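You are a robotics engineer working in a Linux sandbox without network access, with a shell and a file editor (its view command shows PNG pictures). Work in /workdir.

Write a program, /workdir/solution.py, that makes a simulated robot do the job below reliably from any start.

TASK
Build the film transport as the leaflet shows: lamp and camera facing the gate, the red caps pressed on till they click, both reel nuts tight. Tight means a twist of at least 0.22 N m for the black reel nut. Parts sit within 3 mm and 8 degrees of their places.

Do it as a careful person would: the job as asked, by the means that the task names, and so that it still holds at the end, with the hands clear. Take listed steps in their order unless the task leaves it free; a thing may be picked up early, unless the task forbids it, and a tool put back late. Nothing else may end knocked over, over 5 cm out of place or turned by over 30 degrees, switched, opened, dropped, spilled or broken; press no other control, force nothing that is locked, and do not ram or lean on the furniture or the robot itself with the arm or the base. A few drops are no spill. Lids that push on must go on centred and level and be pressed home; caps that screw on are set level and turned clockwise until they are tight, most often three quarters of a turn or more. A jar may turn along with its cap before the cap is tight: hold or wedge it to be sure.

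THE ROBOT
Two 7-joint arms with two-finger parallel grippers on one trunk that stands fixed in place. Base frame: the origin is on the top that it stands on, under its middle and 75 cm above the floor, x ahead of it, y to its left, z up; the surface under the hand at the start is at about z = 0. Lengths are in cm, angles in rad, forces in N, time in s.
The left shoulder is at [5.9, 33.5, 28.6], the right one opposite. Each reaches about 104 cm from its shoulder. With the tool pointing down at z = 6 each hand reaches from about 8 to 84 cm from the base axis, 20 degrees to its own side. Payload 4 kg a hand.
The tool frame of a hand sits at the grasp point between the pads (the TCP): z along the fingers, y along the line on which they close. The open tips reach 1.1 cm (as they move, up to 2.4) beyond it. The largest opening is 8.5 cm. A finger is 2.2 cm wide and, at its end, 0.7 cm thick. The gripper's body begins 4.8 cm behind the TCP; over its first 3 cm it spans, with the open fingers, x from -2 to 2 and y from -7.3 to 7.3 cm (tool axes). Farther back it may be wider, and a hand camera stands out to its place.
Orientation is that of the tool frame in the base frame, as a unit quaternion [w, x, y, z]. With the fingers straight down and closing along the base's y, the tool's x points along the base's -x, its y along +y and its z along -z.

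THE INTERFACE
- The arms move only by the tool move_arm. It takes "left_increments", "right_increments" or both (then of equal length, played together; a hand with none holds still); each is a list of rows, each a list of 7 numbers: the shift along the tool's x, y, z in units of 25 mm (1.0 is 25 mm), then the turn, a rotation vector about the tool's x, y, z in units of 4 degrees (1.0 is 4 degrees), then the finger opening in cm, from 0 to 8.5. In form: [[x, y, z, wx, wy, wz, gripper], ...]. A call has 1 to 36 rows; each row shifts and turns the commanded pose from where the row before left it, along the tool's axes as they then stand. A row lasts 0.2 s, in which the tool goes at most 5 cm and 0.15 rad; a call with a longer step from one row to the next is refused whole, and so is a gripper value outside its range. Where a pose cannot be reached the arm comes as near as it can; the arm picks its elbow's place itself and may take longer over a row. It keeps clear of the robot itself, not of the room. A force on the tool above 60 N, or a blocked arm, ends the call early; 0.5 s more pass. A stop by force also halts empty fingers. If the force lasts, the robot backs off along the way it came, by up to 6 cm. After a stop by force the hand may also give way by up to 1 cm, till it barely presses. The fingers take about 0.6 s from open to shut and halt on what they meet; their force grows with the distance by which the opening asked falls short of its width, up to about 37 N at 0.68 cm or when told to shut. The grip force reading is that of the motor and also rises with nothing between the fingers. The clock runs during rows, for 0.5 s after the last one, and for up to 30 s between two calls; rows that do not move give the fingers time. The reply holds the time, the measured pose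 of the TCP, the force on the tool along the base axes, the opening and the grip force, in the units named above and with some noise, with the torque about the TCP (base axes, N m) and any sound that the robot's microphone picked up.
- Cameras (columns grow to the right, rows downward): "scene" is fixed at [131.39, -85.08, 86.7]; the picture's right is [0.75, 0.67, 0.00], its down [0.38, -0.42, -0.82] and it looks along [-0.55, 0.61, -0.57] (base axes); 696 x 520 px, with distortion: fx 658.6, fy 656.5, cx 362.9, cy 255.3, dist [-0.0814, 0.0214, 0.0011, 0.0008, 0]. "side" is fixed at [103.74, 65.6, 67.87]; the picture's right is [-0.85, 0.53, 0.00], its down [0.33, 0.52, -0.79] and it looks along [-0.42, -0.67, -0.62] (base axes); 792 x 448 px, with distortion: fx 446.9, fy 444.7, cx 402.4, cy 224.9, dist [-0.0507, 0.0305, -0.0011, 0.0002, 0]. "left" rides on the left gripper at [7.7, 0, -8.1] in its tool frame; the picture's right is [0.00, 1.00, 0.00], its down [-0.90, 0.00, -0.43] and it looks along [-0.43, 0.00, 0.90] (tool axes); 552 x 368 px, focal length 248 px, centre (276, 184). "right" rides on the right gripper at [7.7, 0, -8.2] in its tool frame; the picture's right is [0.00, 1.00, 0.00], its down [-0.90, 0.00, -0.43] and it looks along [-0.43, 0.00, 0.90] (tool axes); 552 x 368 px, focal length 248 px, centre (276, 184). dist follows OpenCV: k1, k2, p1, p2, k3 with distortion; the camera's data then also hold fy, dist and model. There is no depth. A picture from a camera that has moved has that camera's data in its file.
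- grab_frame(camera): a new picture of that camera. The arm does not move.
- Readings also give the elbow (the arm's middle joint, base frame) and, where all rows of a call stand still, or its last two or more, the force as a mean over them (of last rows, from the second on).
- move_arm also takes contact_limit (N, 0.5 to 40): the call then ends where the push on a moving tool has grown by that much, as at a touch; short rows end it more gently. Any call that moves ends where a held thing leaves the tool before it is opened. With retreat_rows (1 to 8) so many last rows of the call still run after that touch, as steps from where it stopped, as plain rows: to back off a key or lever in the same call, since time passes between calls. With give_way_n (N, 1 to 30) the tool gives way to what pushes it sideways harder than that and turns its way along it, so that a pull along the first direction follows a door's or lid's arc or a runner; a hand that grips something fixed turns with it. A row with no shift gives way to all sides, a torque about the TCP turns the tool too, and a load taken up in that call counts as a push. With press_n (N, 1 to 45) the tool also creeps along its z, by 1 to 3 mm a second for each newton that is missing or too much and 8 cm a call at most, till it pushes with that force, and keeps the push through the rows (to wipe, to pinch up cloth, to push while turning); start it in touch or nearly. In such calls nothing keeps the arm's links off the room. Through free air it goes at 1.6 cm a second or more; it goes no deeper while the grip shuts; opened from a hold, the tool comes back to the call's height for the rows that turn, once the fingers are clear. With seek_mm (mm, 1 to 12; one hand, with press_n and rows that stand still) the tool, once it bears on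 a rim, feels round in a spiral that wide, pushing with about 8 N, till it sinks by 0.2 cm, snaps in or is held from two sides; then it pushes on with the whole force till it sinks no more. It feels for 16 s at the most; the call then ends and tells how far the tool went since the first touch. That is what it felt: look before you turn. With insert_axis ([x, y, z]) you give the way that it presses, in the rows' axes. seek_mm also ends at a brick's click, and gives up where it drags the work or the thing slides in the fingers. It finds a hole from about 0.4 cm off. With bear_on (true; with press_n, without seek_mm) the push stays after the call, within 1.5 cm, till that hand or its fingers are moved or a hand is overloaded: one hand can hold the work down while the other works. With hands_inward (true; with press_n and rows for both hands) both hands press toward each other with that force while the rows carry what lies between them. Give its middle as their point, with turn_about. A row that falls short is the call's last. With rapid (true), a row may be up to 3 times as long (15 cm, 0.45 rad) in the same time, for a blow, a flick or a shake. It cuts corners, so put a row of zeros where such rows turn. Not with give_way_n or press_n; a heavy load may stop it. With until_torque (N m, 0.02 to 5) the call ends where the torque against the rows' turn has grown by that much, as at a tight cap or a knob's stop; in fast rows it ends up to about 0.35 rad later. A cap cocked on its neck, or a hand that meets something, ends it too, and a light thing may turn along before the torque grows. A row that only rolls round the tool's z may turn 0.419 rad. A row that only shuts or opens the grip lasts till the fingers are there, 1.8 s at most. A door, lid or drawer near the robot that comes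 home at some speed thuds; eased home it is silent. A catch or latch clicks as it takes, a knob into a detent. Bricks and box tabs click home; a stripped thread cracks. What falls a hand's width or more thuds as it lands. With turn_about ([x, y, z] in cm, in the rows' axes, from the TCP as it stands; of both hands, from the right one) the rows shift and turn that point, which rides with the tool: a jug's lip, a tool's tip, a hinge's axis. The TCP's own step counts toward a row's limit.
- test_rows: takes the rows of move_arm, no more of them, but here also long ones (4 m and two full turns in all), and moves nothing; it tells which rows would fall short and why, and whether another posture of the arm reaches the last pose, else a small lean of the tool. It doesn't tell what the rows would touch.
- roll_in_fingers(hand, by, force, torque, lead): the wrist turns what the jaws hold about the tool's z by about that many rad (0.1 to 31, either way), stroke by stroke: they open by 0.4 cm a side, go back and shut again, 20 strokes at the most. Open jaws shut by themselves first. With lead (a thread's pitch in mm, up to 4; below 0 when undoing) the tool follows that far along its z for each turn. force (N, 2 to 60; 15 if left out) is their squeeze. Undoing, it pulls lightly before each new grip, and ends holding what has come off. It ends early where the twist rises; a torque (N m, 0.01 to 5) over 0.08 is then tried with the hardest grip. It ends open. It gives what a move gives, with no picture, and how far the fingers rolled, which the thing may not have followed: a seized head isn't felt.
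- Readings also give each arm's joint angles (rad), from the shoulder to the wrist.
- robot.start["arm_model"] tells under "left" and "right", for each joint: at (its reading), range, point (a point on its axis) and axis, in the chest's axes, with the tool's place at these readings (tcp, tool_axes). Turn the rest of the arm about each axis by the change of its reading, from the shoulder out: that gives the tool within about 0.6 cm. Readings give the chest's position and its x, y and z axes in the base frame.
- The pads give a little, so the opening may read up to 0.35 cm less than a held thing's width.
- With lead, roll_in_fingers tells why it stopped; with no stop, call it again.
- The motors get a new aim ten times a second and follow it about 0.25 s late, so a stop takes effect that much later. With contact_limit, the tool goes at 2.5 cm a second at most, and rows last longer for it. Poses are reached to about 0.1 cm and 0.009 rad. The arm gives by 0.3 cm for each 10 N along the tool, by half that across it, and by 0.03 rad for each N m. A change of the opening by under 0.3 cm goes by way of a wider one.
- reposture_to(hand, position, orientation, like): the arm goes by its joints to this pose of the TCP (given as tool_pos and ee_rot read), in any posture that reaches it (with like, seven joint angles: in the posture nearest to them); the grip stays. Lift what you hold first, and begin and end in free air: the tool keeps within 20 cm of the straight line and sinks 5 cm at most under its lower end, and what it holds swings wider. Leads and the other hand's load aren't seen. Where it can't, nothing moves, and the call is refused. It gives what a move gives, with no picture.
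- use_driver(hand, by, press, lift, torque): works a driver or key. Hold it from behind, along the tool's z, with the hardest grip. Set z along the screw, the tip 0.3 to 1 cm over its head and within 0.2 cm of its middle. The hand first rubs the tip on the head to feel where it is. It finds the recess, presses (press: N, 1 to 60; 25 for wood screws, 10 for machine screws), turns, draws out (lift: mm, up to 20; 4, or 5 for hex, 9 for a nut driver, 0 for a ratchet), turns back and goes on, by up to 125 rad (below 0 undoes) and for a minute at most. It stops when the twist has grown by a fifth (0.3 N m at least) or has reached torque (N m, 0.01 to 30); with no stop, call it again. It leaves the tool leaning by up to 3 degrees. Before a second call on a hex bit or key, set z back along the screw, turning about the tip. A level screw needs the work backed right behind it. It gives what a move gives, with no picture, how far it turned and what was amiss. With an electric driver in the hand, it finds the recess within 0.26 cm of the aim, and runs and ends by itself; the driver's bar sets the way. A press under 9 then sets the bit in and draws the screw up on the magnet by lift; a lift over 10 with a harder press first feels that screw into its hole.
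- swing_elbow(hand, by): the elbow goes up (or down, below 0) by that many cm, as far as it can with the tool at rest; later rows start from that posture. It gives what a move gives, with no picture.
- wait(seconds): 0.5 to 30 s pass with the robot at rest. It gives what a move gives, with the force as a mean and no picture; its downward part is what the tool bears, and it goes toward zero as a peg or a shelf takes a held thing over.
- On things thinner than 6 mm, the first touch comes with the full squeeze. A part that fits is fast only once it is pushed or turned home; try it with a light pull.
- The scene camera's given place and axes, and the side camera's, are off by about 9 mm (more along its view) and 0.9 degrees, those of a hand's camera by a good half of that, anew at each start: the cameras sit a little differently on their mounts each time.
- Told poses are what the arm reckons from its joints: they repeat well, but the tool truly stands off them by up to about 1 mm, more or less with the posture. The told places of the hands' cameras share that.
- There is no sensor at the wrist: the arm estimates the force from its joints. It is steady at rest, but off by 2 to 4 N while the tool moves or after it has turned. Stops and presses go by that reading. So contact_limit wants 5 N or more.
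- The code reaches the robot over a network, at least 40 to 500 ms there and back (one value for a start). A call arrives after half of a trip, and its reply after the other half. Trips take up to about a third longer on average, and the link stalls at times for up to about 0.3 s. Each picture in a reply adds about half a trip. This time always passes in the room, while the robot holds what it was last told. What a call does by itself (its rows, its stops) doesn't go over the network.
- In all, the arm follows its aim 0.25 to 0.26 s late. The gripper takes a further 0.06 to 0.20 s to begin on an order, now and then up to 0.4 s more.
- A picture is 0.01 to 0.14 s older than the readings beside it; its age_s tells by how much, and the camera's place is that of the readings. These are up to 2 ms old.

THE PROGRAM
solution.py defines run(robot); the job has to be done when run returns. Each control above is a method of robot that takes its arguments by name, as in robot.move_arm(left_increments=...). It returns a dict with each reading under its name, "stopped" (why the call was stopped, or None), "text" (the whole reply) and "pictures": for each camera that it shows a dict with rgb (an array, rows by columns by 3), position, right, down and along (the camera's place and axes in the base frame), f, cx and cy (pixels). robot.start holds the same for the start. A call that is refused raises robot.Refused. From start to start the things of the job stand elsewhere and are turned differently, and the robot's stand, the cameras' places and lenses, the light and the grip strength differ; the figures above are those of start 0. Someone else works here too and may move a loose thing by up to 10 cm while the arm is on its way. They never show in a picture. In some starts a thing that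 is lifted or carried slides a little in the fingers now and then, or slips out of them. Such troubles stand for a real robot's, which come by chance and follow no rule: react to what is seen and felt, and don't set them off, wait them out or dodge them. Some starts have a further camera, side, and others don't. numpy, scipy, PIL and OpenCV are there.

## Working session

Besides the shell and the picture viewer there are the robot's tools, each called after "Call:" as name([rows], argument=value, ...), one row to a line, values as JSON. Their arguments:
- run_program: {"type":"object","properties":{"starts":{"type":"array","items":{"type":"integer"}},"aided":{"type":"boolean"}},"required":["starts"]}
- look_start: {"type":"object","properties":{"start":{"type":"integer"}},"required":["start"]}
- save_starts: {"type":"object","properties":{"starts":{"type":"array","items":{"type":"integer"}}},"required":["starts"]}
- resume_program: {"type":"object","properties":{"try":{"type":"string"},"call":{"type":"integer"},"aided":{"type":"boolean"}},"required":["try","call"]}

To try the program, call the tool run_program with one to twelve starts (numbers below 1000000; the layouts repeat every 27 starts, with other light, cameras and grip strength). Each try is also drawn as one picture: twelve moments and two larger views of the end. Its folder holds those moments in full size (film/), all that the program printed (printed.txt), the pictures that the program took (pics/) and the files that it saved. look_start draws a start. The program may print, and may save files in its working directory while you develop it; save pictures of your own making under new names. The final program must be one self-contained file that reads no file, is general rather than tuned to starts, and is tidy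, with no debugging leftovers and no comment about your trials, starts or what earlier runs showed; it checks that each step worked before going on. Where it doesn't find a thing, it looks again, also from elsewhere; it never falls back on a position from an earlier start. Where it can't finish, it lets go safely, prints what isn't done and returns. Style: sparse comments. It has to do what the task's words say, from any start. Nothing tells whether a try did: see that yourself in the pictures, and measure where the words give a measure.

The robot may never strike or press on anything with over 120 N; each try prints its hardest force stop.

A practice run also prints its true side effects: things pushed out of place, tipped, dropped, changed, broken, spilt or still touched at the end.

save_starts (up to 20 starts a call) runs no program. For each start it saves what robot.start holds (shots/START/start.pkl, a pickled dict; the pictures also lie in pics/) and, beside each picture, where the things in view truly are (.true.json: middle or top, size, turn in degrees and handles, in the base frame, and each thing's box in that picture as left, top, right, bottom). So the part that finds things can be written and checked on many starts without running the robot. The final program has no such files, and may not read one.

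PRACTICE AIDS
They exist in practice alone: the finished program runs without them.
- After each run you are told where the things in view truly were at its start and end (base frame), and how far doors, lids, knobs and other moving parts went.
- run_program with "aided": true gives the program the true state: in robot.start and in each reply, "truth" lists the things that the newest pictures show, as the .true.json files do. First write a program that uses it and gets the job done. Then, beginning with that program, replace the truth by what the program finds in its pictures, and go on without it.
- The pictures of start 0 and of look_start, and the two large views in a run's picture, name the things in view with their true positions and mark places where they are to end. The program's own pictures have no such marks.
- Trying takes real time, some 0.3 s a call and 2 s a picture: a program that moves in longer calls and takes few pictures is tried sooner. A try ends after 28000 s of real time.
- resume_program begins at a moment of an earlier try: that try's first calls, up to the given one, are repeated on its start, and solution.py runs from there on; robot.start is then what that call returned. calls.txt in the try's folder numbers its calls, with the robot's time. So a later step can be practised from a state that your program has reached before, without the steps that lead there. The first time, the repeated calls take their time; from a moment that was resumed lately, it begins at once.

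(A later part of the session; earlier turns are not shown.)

```bash
cd /workdir && ls -la . src runs && wc -l src/*.py && cat build.sh xtrace.py
```

```text
.:
total 152156
drwxr-xr-x  8 agent agent     4096 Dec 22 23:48 .
drwxr-xr-x 22 root  root      4096 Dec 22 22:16 ..
-rw-r--r--  1 agent agent     3882 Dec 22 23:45 bench0.pkl
-rw-r--r--  1 agent agent     3718 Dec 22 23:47 bench25.pkl
-rw-r--r--  1 agent agent     3882 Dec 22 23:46 bench7.pkl
-rwxr-xr-x  1 agent agent      124 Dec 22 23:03 build.sh
-rw-r--r--  1 agent agent      968 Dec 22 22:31 camlib.py
-rw-r--r--  1 agent agent 28057977 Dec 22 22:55 deckviews.pkl
-rw-r--r--  1 agent agent 32327728 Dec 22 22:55 deckviews2.pkl
-rw-r--r--  1 agent agent     3323 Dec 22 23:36 dev.py
-rw-r--r--  1 agent agent     1314 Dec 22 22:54 dev0.py
-rw-r--r--  1 agent agent     1600 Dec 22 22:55 dev1.py
-rw-r--r--  1 agent agent      958 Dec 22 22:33 e1.py
-rw-r--r--  1 agent agent     1975 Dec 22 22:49 e2.py
-rw-r--r--  1 agent agent     1484 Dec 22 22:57 e3.py
-rw-r--r--  1 agent agent     3348 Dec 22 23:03 e4.py
-rw-r--r--  1 agent agent     6040 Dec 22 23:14 e5.py
-rw-r--r--  1 agent agent 95154599 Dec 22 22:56 inst.pkl
-rw-r--r--  1 agent agent     3724 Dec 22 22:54 m1.py
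-rw-r--r--  1 agent agent     1915 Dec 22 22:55 m2.py
-rw-r--r--  1 agent agent     2044 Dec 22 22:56 m3.py
-rw-r--r--  1 agent agent     3359 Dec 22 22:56 m4.py
-rw-r--r--  1 agent agent      818 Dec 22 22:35 mont.py
drwxr-xr-x  2 agent agent     4096 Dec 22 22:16 pics
drwxr-xr-x 18 agent agent     4096 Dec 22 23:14 runs
drwxr-xr-x 42 agent agent     4096 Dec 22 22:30 shots
-rw-r--r--  1 agent agent    78621 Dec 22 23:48 solution.py
drwxr-xr-x  2 agent agent     4096 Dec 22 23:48 src
drwxr-xr-x  3 agent agent     4096 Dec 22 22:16 start0
-rw-r--r--  1 agent agent     1372 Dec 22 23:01 t1.py
-rw-r--r--  1 agent agent      664 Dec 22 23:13 t2.py
-rw-r--r--  1 agent agent     1950 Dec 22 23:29 t3.py
-rw-r--r--  1 agent agent      727 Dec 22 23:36 t4.py
-rw-r--r--  1 agent agent     1174 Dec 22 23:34 t5.py
-rw-r--r--  1 agent agent      719 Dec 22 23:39 t6.py
-rw-r--r--  1 agent agent      285 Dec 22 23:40 t7.py
-rw-r--r--  1 agent agent     1711 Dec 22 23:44 t8.py
-rw-r--r--  1 agent agent      766 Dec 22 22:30 truth.py
-rw-r--r--  1 agent agent      214 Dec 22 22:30 up.py
drwxr-xr-x  2 agent agent     4096 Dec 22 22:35 v
-rw-r--r--  1 agent agent      622 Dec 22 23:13 v1.py
-rw-r--r--  1 agent agent      278 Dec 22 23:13 v2.py
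-rw-r--r--  1 agent agent     3183 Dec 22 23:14 xcommon.py
-rw-r--r--  1 agent agent     2287 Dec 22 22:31 xlib.py
-rw-r--r--  1 agent agent     3033 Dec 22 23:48 xtrace.py

runs:
total 72
drwxr-xr-x 18 agent agent 4096 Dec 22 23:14 .
drwxr-xr-x  8 agent agent 4096 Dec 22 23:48 ..
drwxr-xr-x  4 agent agent 4096 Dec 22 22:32 003_start0
drwxr-xr-x  4 agent agent 4096 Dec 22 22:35 004_start0
drwxr-xr-x  4 agent agent 4096 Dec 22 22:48 005_start2
drwxr-xr-x  4 agent agent 4096 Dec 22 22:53 006_start0
drwxr-xr-x  4 agent agent 4096 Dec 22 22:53 006_start1
drwxr-xr-x  4 agent agent 4096 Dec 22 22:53 006_start15
drwxr-xr-x  4 agent agent 4096 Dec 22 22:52 006_start25
drwxr-xr-x  4 agent agent 4096 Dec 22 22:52 006_start26
drwxr-xr-x  4 agent agent 4096 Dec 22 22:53 006_start7
drwxr-xr-x  4 agent agent 4096 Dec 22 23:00 007_start2
drwxr-xr-x  4 agent agent 4096 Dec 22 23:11 008_start2
drwxr-xr-x  4 agent agent 4096 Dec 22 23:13 008_start29
drwxr-xr-x  4 agent agent 4096 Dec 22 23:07 008_start56
drwxr-xr-x  4 agent agent 4096 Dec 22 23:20 009_start2
drwxr-xr-x  4 agent agent 4096 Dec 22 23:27 009_start29
drwxr-xr-x  4 agent agent 4096 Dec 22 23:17 009_start56

src:
total 96
drwxr-xr-x 2 agent agent  4096 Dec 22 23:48 .
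drwxr-xr-x 8 agent agent  4096 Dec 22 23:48 ..
-rw-r--r-- 1 agent agent  8699 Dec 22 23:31 a_geometry.py
-rw-r--r-- 1 agent agent  7452 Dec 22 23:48 b_model.py
-rw-r--r-- 1 agent agent 11352 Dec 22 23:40 c_vision.py
-rw-r--r-- 1 agent agent 15503 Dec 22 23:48 d_parts.py
-rw-r--r-- 1 agent agent  7068 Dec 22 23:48 e_arm.py
-rw-r--r-- 1 agent agent  8260 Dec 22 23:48 f_plan.py
-rw-r--r-- 1 agent agent 17254 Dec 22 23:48 g_job.py
  223 src/a_geometry.py
  137 src/b_model.py
  248 src/c_vision.py
  275 src/d_parts.py
  151 src/e_arm.py
  161 src/f_plan.py
  359 src/g_job.py
 1554 total
#!/bin/bash
cd /workdir && cat src/*.py "$@" > solution.py && python3 -c "import ast;ast.parse(open('solution.py').read())"


import os, pickle, time, re
np.set_printoptions(precision=2, suppress=True, linewidth=250, legacy="1.25") if np.__version__ >= "2" else np.set_printoptions(precision=2, suppress=True, linewidth=250)
_LOG, _ALL, _T0, _S = open("out.txt", "w"), open("all.txt", "w"), time.time(), {"t": 0, "n": 0, "truth": None, "pic": 0}
os.makedirs("dbg", exist_ok=True)
FAST = True
_NAMES = {"film gate": "film gate", "pressure plate": "pressure plate", "camera": "scanner camera", "lamp house": "lamp house", "brass spacer": "brass spacer", "white roller": "white guide roller", "green roller": "green cleaning roller", "sprocket": "film sprocket", "reel platter": "reel platter", "blue core": "blue film core", "yellow core": "yellow film core", "reel nut": "black reel nut"}
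def _picture(self):
    r = self.robot.grab_frame(camera=self.name); _S["truth"] = r.get("truth"); _S["pic"] += 1
    _S.setdefault("widths", []).append((self.name, self.width)); pickle.dump(_S["widths"], open("widths.pkl", "wb"))
    return r["pictures"][self.name]
Arm.picture = _picture
def trace(level, *a, arm=None, arguments=None, view=None, shape=None, T=None, guess=None, check=None, camera=None, deck=None, **k):
    if arm:
        _S["t"] = arm.reply["time_s"]
        extra = [l for l in arm.reply["text"].split("\n") if not l.startswith(("left_", "right_", "time_s", "chest", "left joints", "right joints"))]
        a += (arm.name[0], {k: len(v) if "incr" in k else v for k, v in arguments.items() if k not in ("insert_axis", "like", "orientation")}, arm.tool[:3, 3], "F", arm.read("force"), "w", arm.width, "J", arm.read("joint angles").round(1), " ".join(extra)[:260])
    if check and _S["truth"]:
        c = moved(check.pose, Y * {CAMERA: 1.75, LAMP: .3}.get(check.kind, 0))
        d = [(np.linalg.norm(c - t["centre"]), c - t["centre"], t["tilt"]) for t in _S["truth"] if t["name"] == _NAMES.get(check.kind.name)]
        if d: a += ("err", *min(d, key=lambda x: x[0])[1:], round(np.degrees(check.tilt)))
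    if camera: pickle.dump((camera.camera.mount, camera.camera.correction, camera.camera.gains, deck), open(f"cam_{camera.name}.pkl", "wb"))
    if view:
        n = 200; uv = view.project(T[:3, 3]); s = n / 3.2 / shape.size / view.scale(T[:3, 3]); M = np.array([[s, 0, n / 2 - s * uv[0]], [0, s, n / 2 - s * uv[1]]])
        im = cv2.warpAffine(view.rgb[..., ::-1], M, (n, n), flags=cv2.INTER_CUBIC); p, vis = shape.outline(moved(inverse(T), view.eye))
        for q in view.project(moved(T, p[vis])) * s + M[:, 2]: cv2.circle(im, (int(q[0] * 16), int(q[1] * 16)), 13, (255, 0, 255), -1, cv2.LINE_AA, 4)
        cv2.imwrite(f"dbg/{_S['pic']:03d}_{a[0][:2]}.png", im)
        pickle.dump((_S["pic"], [k.name for k in KINDS if k.shape is shape][0], T, guess), open(f"dbg/{_S['pic']:03d}_{a[0][:2]}.pkl", "wb"))
    line = re.sub(r" +", " ", f"[{_S['t']:.0f}|{(time.time() - _T0) / 60:.0f}m|p{_S['pic']}] " + " ".join(map(str, a))).replace("array", "")
    print(line, file=_ALL, flush=True)
    if level < 2: print(line, file=_LOG, flush=True)
```

```bash
cd /workdir && cat src/a_geometry.py src/b_model.py
```

```text
"""Builds the film transport: finds the parts with the hand cameras and fits them in the leaflet's order.

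Lengths are in cm. Poses are 4 x 4 matrices.
"""
import itertools
from dataclasses import dataclass
from functools import lru_cache

import cv2
import numpy as np
from scipy.optimize import least_squares
from scipy.spatial.transform import Rotation

X, Y, Z = np.eye(3)
rad = np.radians


# ---------------------------------------------------------------- geometry

def unit(v):
    return v / (np.linalg.norm(v, axis=-1, keepdims=True) + 1e-12)


def rot(vector):
    return Rotation.from_rotvec(vector).as_matrix()


def rotvec(matrix):
    return Rotation.from_matrix(matrix).as_rotvec()


def angle(a, b):
    return np.arccos(np.clip(np.sum(unit(a) * unit(b), -1), -1, 1))


def swing(a, b):
    """The shortest rotation vector that takes direction a to b."""
    return unit(np.cross(a, b)) * angle(a, b)[..., None]


def wrap(a):
    return (a + np.pi) % (2 * np.pi) - np.pi


def pose(position=(0, 0, 0), rotation=np.eye(3)):
    position = np.asarray(position, float)
    T = np.zeros(np.broadcast_shapes(position.shape[:-1], rotation.shape[:-2]) + (4, 4))
    T[..., :3, :3], T[..., :3, 3], T[..., 3, 3] = rotation, position, 1
    return T


def shifted(T, by):
    return pose(T[..., :3, 3] + by, T[..., :3, :3])


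def inverse(T):
    return np.linalg.inv(T)


def turned(T, vectors):
    return vectors @ np.swapaxes(T[..., :3, :3], -1, -2)


def moved(T, points):
    return turned(T, points) + (T[:3, 3] if T.ndim == 2 else T[..., None, :3, 3])


def spaced(half, step):
    n = max(1, int(round(2 * half / step)))
    return (np.arange(n) + 0.5) / n * 2 * half - half


def covering(half, step):
    return np.linspace(-half, half, int(np.ceil(2 * half / step)) + 1)


class Solid:
    """A box, or with `axis` a cylinder. A flat one is a mark on a face, such as the mouth of a hole."""

    def __init__(self, centre, half, colour=None, axis=None):
        self.centre, self.half = np.array(centre, float), np.array(half, float)
        self.colour, self.axis = colour, axis
        self.flat = self.half.min() == 0
        if axis is not None:
            self.across = [(axis + 1) % 3, (axis + 2) % 3]
            self.radius, self.along = self.half[self.across[0]], np.eye(3)[axis]

    def ring(self, step):
        a = spaced(np.pi, min(step / self.radius, np.pi / 6))
        out = np.zeros((len(a), 3))
        out[:, self.across] = np.c_[np.cos(a), np.sin(a)]
        return out

    def edges(self, step):
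        """Points on the sharp edges, with their tangents."""
        rows = []
        if self.axis is None:
            for i in np.flatnonzero(self.half > 0.12):
                for corner in sorted(set(itertools.product(*[(-h, h) for h in self.half * (np.arange(3) != i)]))):
                    rows += [np.r_[corner + t * np.eye(3)[i], np.eye(3)[i]] for t in spaced(self.half[i], step)]
        else:
            ring = self.ring(step)
            for end in sorted({-self.half[self.axis], self.half[self.axis]}):
                rows += list(np.c_[ring * self.radius + end * self.along, np.cross(self.along, ring)])
        rows = np.array(rows)
        return rows[:, :3] + self.centre, rows[:, 3:]

    def flanks(self, eye, step):
        """Points on the two lines that bound a cylinder as it is seen from `eye`."""
        to_eye = (eye - self.centre) * (1 - self.along)
        cos = np.minimum(self.radius / (np.linalg.norm(to_eye, axis=-1, keepdims=True) + 1e-9), 1)
        near, side = unit(to_eye) * cos, np.cross(self.along, unit(to_eye)) * np.sqrt(1 - cos ** 2)
        line = self.centre + np.outer(spaced(self.half[self.axis], step), self.along)
        return np.concatenate([line + (self.radius * (cos < 1) * (near + s * side))[..., None, :] for s in (-1, 1)], -2)

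    def skin(self, step, spread=covering):
        """Points all over the surface."""
        faces = []
        for i in range(3) if self.axis is None else [self.axis]:
            grid = [sorted({-h, h}) if j == i else spread(h, step) for j, h in enumerate(self.half)]
            if not self.flat or self.half[i] == 0:
                faces.append(np.array(list(itertools.product(*grid))))
        if self.axis is not None:
            faces[0] = faces[0][np.linalg.norm(faces[0][:, self.across], axis=1) < 0.9 * self.radius]
            if not self.flat:
                faces += [self.ring(step) * self.radius + t * self.along for t in spread(self.half[self.axis], step)]
        return np.concatenate(faces) + self.centre

    def distance(self, points):
        q = np.abs(points - self.centre)
        if self.axis is None:
            q = q - self.half
        else:
            q = np.stack([np.linalg.norm(q[..., self.across], axis=-1) - self.radius,
                          q[..., self.axis] - self.half[self.axis]], -1)
        return np.linalg.norm(np.maximum(q, 0), axis=-1) + np.minimum(q.max(-1), 0)

    def hides(self, points, eye, grow):
        p, d = points - self.centre, eye - points + 1e-9
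        first, last = 0.0, 1.0
        for i in range(3) if self.axis is None else [self.axis]:
            middle, span = -p[..., i] / d[..., i], (self.half[i] + grow) / np.abs(d[..., i])
            first, last = np.maximum(first, middle - span), np.minimum(last, middle + span)
        if self.axis is not None:
            i, j = self.across
            square = d[..., i] ** 2 + d[..., j] ** 2
            middle = -(p[..., i] * d[..., i] + p[..., j] * d[..., j]) / square
            span = middle ** 2 - (p[..., i] ** 2 + p[..., j] ** 2 - (self.radius + grow) ** 2) / square
            span = np.sqrt(np.maximum(span, 0))
            first, last = np.maximum(first, middle - span), np.minimum(last, middle + span)
        return first < last


def box(x, y, z, colour=None):
    """Each extent is a (low, high) pair, or a half width about zero."""
    limits = np.array([e if isinstance(e, tuple) else (-e, e) for e in (x, y, z)], float)
    return Solid(limits.mean(1), np.abs(limits[:, 1] - limits[:, 0]) / 2, colour)


def drum(radius, low, high, colour=None, at=(0, 0)):
    return Solid((*at, (low + high) / 2), (radius, radius, (high - low) / 2), colour, 2)


def barrel(radius, low, high, height, colour=None):
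    return Solid((0, (low + high) / 2, height), (radius, (high - low) / 2, radius), colour, 1)


class Shape:
    """A rigid body made of solids."""

    def __init__(self, *solids, step=0.3):
        self.step = step
        self.solids = [s for s in solids if not s.flat]
        self.points, self.tangents = (np.concatenate(a) for a in zip(*[s.edges(step) for s in solids]))
        self.round = [s for s in self.solids if s.axis is not None and s.half[s.axis] > 0.15]
        for s in self.round:
            self.tangents = np.r_[self.tangents, np.tile(s.along, (2 * len(spaced(s.half[s.axis], step)), 1))]
        self.skin = np.concatenate([s.skin(1.6 * step) for s in self.solids])
        self.size = np.linalg.norm(self.skin, axis=1).max()
        self.patches = []
        for s in solids:
            spots = s.skin(1.8 * step, spaced)
            for other in solids:
                if other is not s and (not s.flat or (other.flat and other.half.max() < s.half.max())):
                    spots = spots[other.distance(spots) > 0.08]
            if s.colour and len(spots):
                self.patches.append((s.colour, spots))

    def distance(self, points):
        return np.min([s.distance(points) for s in self.solids], 0)

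    def hides(self, points, eye, grow=-0.02):
        return np.any([s.hides(points, eye, grow) for s in self.solids], 0)

    def outline(self, eye):
        """Edge points for an eye (or several) in the body's frame, and which of them it sees."""
        points = np.broadcast_to(self.points, eye.shape[:-1] + self.points.shape)
        points = np.concatenate([points] + [s.flanks(eye, self.step) for s in self.round], -2)
        return points, ~self.hides(points, eye[..., None, :])


@dataclass(eq=False)
class Body:
    """A shape somewhere in the room."""
    shape: Shape
    pose: np.ndarray

    @property
    def position(self):
        return self.pose[:3, 3]

    def distance(self, points):
        return self.shape.distance(moved(inverse(self.pose), points))

    def hides(self, points, eye):
        local = inverse(self.pose)
        return self.shape.hides(moved(local, points), moved(local, eye), -0.06)

    def between(self, eye, point, margin):
        along = np.clip((self.position - point) @ unit(eye - point), 0, np.linalg.norm(eye - point))
        return np.linalg.norm(point + along * unit(eye - point) - self.position) < self.shape.size + margin


# ---------------------------------------------------------------- the kit and the gripper
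# The deck's frame lies on the table under the deck's middle, with x pointing away from the leaflet.

MAT_TOP, DECK_TOP = 1.1, 4.1
CORNER_PIN, INNER_PIN, SPINDLE = np.array([6.6, 12.7]), np.array([4.19, 7.05]), np.array([-4.37, 9.87])
POCKETS = {"camera": (-6.47, 1.74, 1.74), "gate": (2.78, 1.14, 2.44), "lamp": (7.41, 1.34, 1.74)}
POCKET_FLOOR = DECK_TOP - 1
DECK_COLOUR = np.array([180, 170, 152])
FILM_PATH = np.array([(-3.91, 12.46), (6.39, 14.2), (7.91, 13.5), (7.91, 11.88), (2.68, 8.35), (2.17, 7.04),
                      (2.79, 2.54)])

TABLE = box((-60, 21.5), (-100, 50), (-3, 0))
MAT = box((-33.3, 18.4), 34, (-1, MAT_TOP))
LABEL = box((-35, -28), (-35, -20), (-3, 0))
DECK = box(9.5, 15, (0, DECK_TOP))
POSTS = [drum(radius, DECK_TOP, DECK_TOP + height, at=at * (1, side)) for side in (-1, 1)
         for at, radius, height in ((CORNER_PIN, 0.4, 3.9), (INNER_PIN, 0.4, 3.9), (INNER_PIN, 0.7, 1.0),
                                    (SPINDLE, 0.4, 4.35), (SPINDLE, 1.3, 0.9))]
POCKET_RIMS = [box((x - half_x, x + half_x), half_y, (DECK_TOP, DECK_TOP)) for x, half_x, half_y in POCKETS.values()]
LEAFLET = box((-0.4, 0), 21, (0, 30.5))
LEAFLET_POSE = pose((-13.8, 0, MAT_TOP), rot(-Y * rad(30)))
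LEAFLET_STAND = box((-33.3, -13.8), 21, (0, MAT_TOP + 0.3))
FIXTURES = [(Shape(DECK, step=0.6), np.eye(4)), (Shape(LEAFLET, step=0.6), LEAFLET_POSE), (Shape(*POSTS), np.eye(4)),
            (Shape(LEAFLET_STAND, step=0.6), np.eye(4))]


def tip_reach(opening):
    """How far the fingertips stand beyond the TCP; they swing on a linkage."""
    return np.sqrt(5.75 ** 2 - (opening / 2 - 0.57) ** 2) - 3.28


def finger_solids(opening, wider=0.0):
    """The room that pads, links and palm take up from one opening to a wider one; the pads come first."""
    tip, gap = tip_reach(opening), opening / 2
    links = ((1.1, gap, gap + 0.75, (tip - 3.75, tip)),
             (0.9, gap + 0.75, gap + 1.45, (tip - 3.75, tip - 1.2)),
             (1.95, gap + 0.1, gap + 3.0, (tip - 5.8, tip - 3.75)),
             (1.95, gap / 2, gap / 3 + 6.3, (-8.5, tip - 5.8)))
    return [box(half_x, (side * inner, side * (outer + wider / 2)), z) for half_x, inner, outer, z in links
            for side in (-1, 1)] + [box(2, 3, (-8.5, -4.4))]


HAND_BODY = Shape(box(3.9, 4.4, (-14, -6.3)), drum(4.8, -35, -14), box((3.9, 10.5), 2.6, (-12.5, -6.6)), step=1.2)


@dataclass(eq=False)
class Kind:
    """A sort of part. Its frame is at the middle of its body, with z up as it is fitted and y along a lens.

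    `holds` are the boxes that the pads may squeeze, each with the axis and a cost. `half_turn` is an axis about
    which it may be turned round unnoticed. `rests` are the turns about x and y, in degrees, at which it can lie.
    """
    name: str
    count: int
    shape: Shape
    holds: list
    half_turn: object = None
    rests: tuple = ((0, 0), (90, 0), (180, 0))

    def __post_init__(self):
        body = self.shape.solids[0]
        self.colour, self.round, self.width = body.colour, body.axis is not None, 2 * body.half[:2].min()
        self.likenesses = [np.eye(4)] + ([] if self.half_turn is None else [pose(rotation=rot(self.half_turn * np.pi))])


def round_holds(width, half):
    return [(box(0, width / 2, half), 1, 0), (box(0.35 * width, 0.35 * width, half), 2, 2)]


def sleeve(name, count, colour, radius, half, rings, width):
    marks = [drum(ring, z, z) for ring in rings for z in (-half, half)]
    shape = Shape(drum(radius, -half, half, colour), *marks, step=0.1 + 0.125 * radius)
    return Kind(name, count, shape, round_holds(width, half), X, ((0, 0), (90, 0)))


GATE = Kind("film gate", 1, Shape(box(2.4, 1.1, 2.3, "black"), box(1.61, 0.22, (2.3, 2.3)), step=0.4),
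            [(box(2.4, 1.1, 2.3), 1, 0.2), (box(2.4, 1.1, 2.3), 0, 0)], Z, Kind.rests + ((0, 90),))
PLATE = Kind("pressure plate", 1, Shape(box(1.19, 0.58, (0.7, 2.05), "orange"), box(1.56, 0.12, (-2.05, 0.7))),
             [(box(1.19, 0.58, (0.7, 2.05)), axis, 0) for axis in (0, 1)], Z, ((0, 0), (80, 0), (180, 0), (0, 90)))
CAMERA = Kind("camera", 1, Shape(box(1.7, 1.7, 2.4, "purple"), barrel(1.05, 1.7, 5.2, 0.7), step=0.4),
              [(box(1.7, 1.7, 2.4), 0, 0), (box(0.7, (-1.7, 5.2), (0, 1.4)), 1, 3)],
              rests=Kind.rests + ((0, 90), (0, -90), (-31, 0)))
LAMP = Kind("lamp house", 1, Shape(box(1.7, 1.3, 2.3, "teal"), barrel(0.9, 1.3, 1.9, 0.8, "metal"),
                                   *[box((x - 0.11, x + 0.11), 0.95, (2.3, 2.3)) for x in (-1.13, 0, 1.13)], step=0.4),
            [(box(1.7, 1.3, 2.3), 0, 0), (box(0.6, (-1.3, 1.9), (0.2, 1.4)), 1, 2)],
            rests=Kind.rests + ((0, 90), (0, -90), (-75, 0)))
SPACER = sleeve("brass spacer", 2, "yellow", 0.8, 0.5, [0.44], 1.6)
WHITE_ROLLER = sleeve("white roller", 2, "pale", 1.27, 1, [0.43], 2.5)
GREEN_ROLLER = sleeve("green roller", 1, "green", 1.8, 1, [0.9, 0.44], 3.56)
SPROCKET = sleeve("sprocket", 1, "dull", 1.36, 1, [0.44], 2.85)
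BLUE_CORE = sleeve("blue core", 1, "blue", 2.5, 0.8, [2.27, 1.3], 4.97)
YELLOW_CORE = sleeve("yellow core", 1, "yellow", 2.5, 0.8, [2.27, 1.3], 4.97)
CAP = Kind("red cap", 4, Shape(drum(0.9, -0.7, 0.7, "red"), drum(0.33, -0.7, -0.7), step=0.2), round_holds(1.8, 0.7))
PLATTER = Kind("reel platter", 2, Shape(drum(4.6, -0.95, -0.65, "metal"), drum(1.22, -0.65, 0.95), drum(0.45, 0.95, 0.95),
                                        step=0.45), [(box(0, 1.22, (-0.65, 0.95)), 1, 0)], rests=((0, 0),))
NUT = Kind("reel nut", 2, Shape(drum(1.8, -0.3, 0.7, "black"), drum(1.45, -0.7, -0.3), drum(0.42, 0.7, 0.7),
                                drum(0.42, -0.7, -0.7)), [(box(0, 1.78, (-0.3, 0.7)), 1, 0)])
RACK = Kind("plate rack", 1, Shape(box(2.05, 0.7, 0.75, "black"), box(1.61, 0.22, (0.75, 0.75))), [], Z, ((0, 0), (90, 0)))
KINDS = (CAMERA, LAMP, BLUE_CORE, YELLOW_CORE, GREEN_ROLLER, PLATE, CAP, SPACER, GATE, PLATTER, NUT, RACK, WHITE_ROLLER,
         SPROCKET)


@dataclass(eq=False)
class Place:
    """Where a part belongs on the deck. It goes down by `entry` to get there; off centre, it snags `snag` short."""
    kind: Kind
    pose: np.ndarray
    entry: float
    snag: float

    def __str__(self):
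        return self.kind.name + ("", " on the left", " on the right")[int(np.sign(self.pose[1, 3]))]


def in_pocket(kind, pocket, height, yaw, entry=1.0):
    return Place(kind, pose((POCKETS[pocket][0], 0, POCKET_FLOOR + height), rot(Z * rad(yaw))), entry, entry)


def on_posts(left, right, at, height, entry, snag):
    return [Place(kind, pose((at[0], at[1] * side, DECK_TOP + height)), entry, snag) for kind, side in ((left, 1), (right, -1))]


THREAD_LENGTH, THREAD_PITCH = 0.78, 0.125
PLACES = [in_pocket(GATE, "gate", 2.3, 90),
          in_pocket(PLATE, "gate", 4.1, 90, 2.55),
          in_pocket(CAMERA, "camera", 2.4, -90),
          in_pocket(LAMP, "lamp", 2.3, 90),
          *on_posts(SPACER, SPACER, CORNER_PIN, 0.5, 3.9, 3.05),
          *on_posts(WHITE_ROLLER, WHITE_ROLLER, CORNER_PIN, 2, 2.9, 2.05),
          *on_posts(SPROCKET, GREEN_ROLLER, INNER_PIN, 2, 2.9, 2.05),
          *on_posts(CAP, CAP, INNER_PIN, 3.72, 0.85, 0.72),
          *on_posts(CAP, CAP, CORNER_PIN, 3.72, 0.85, 0.72),
          *on_posts(PLATTER, PLATTER, SPINDLE, 1.85, 3.45, 3.4),
          *on_posts(BLUE_CORE, YELLOW_CORE, SPINDLE, 2, 3.15, 1.56),
          *on_posts(NUT, NUT, SPINDLE, 3.5 + THREAD_LENGTH, 0.8, 0.8)]
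```

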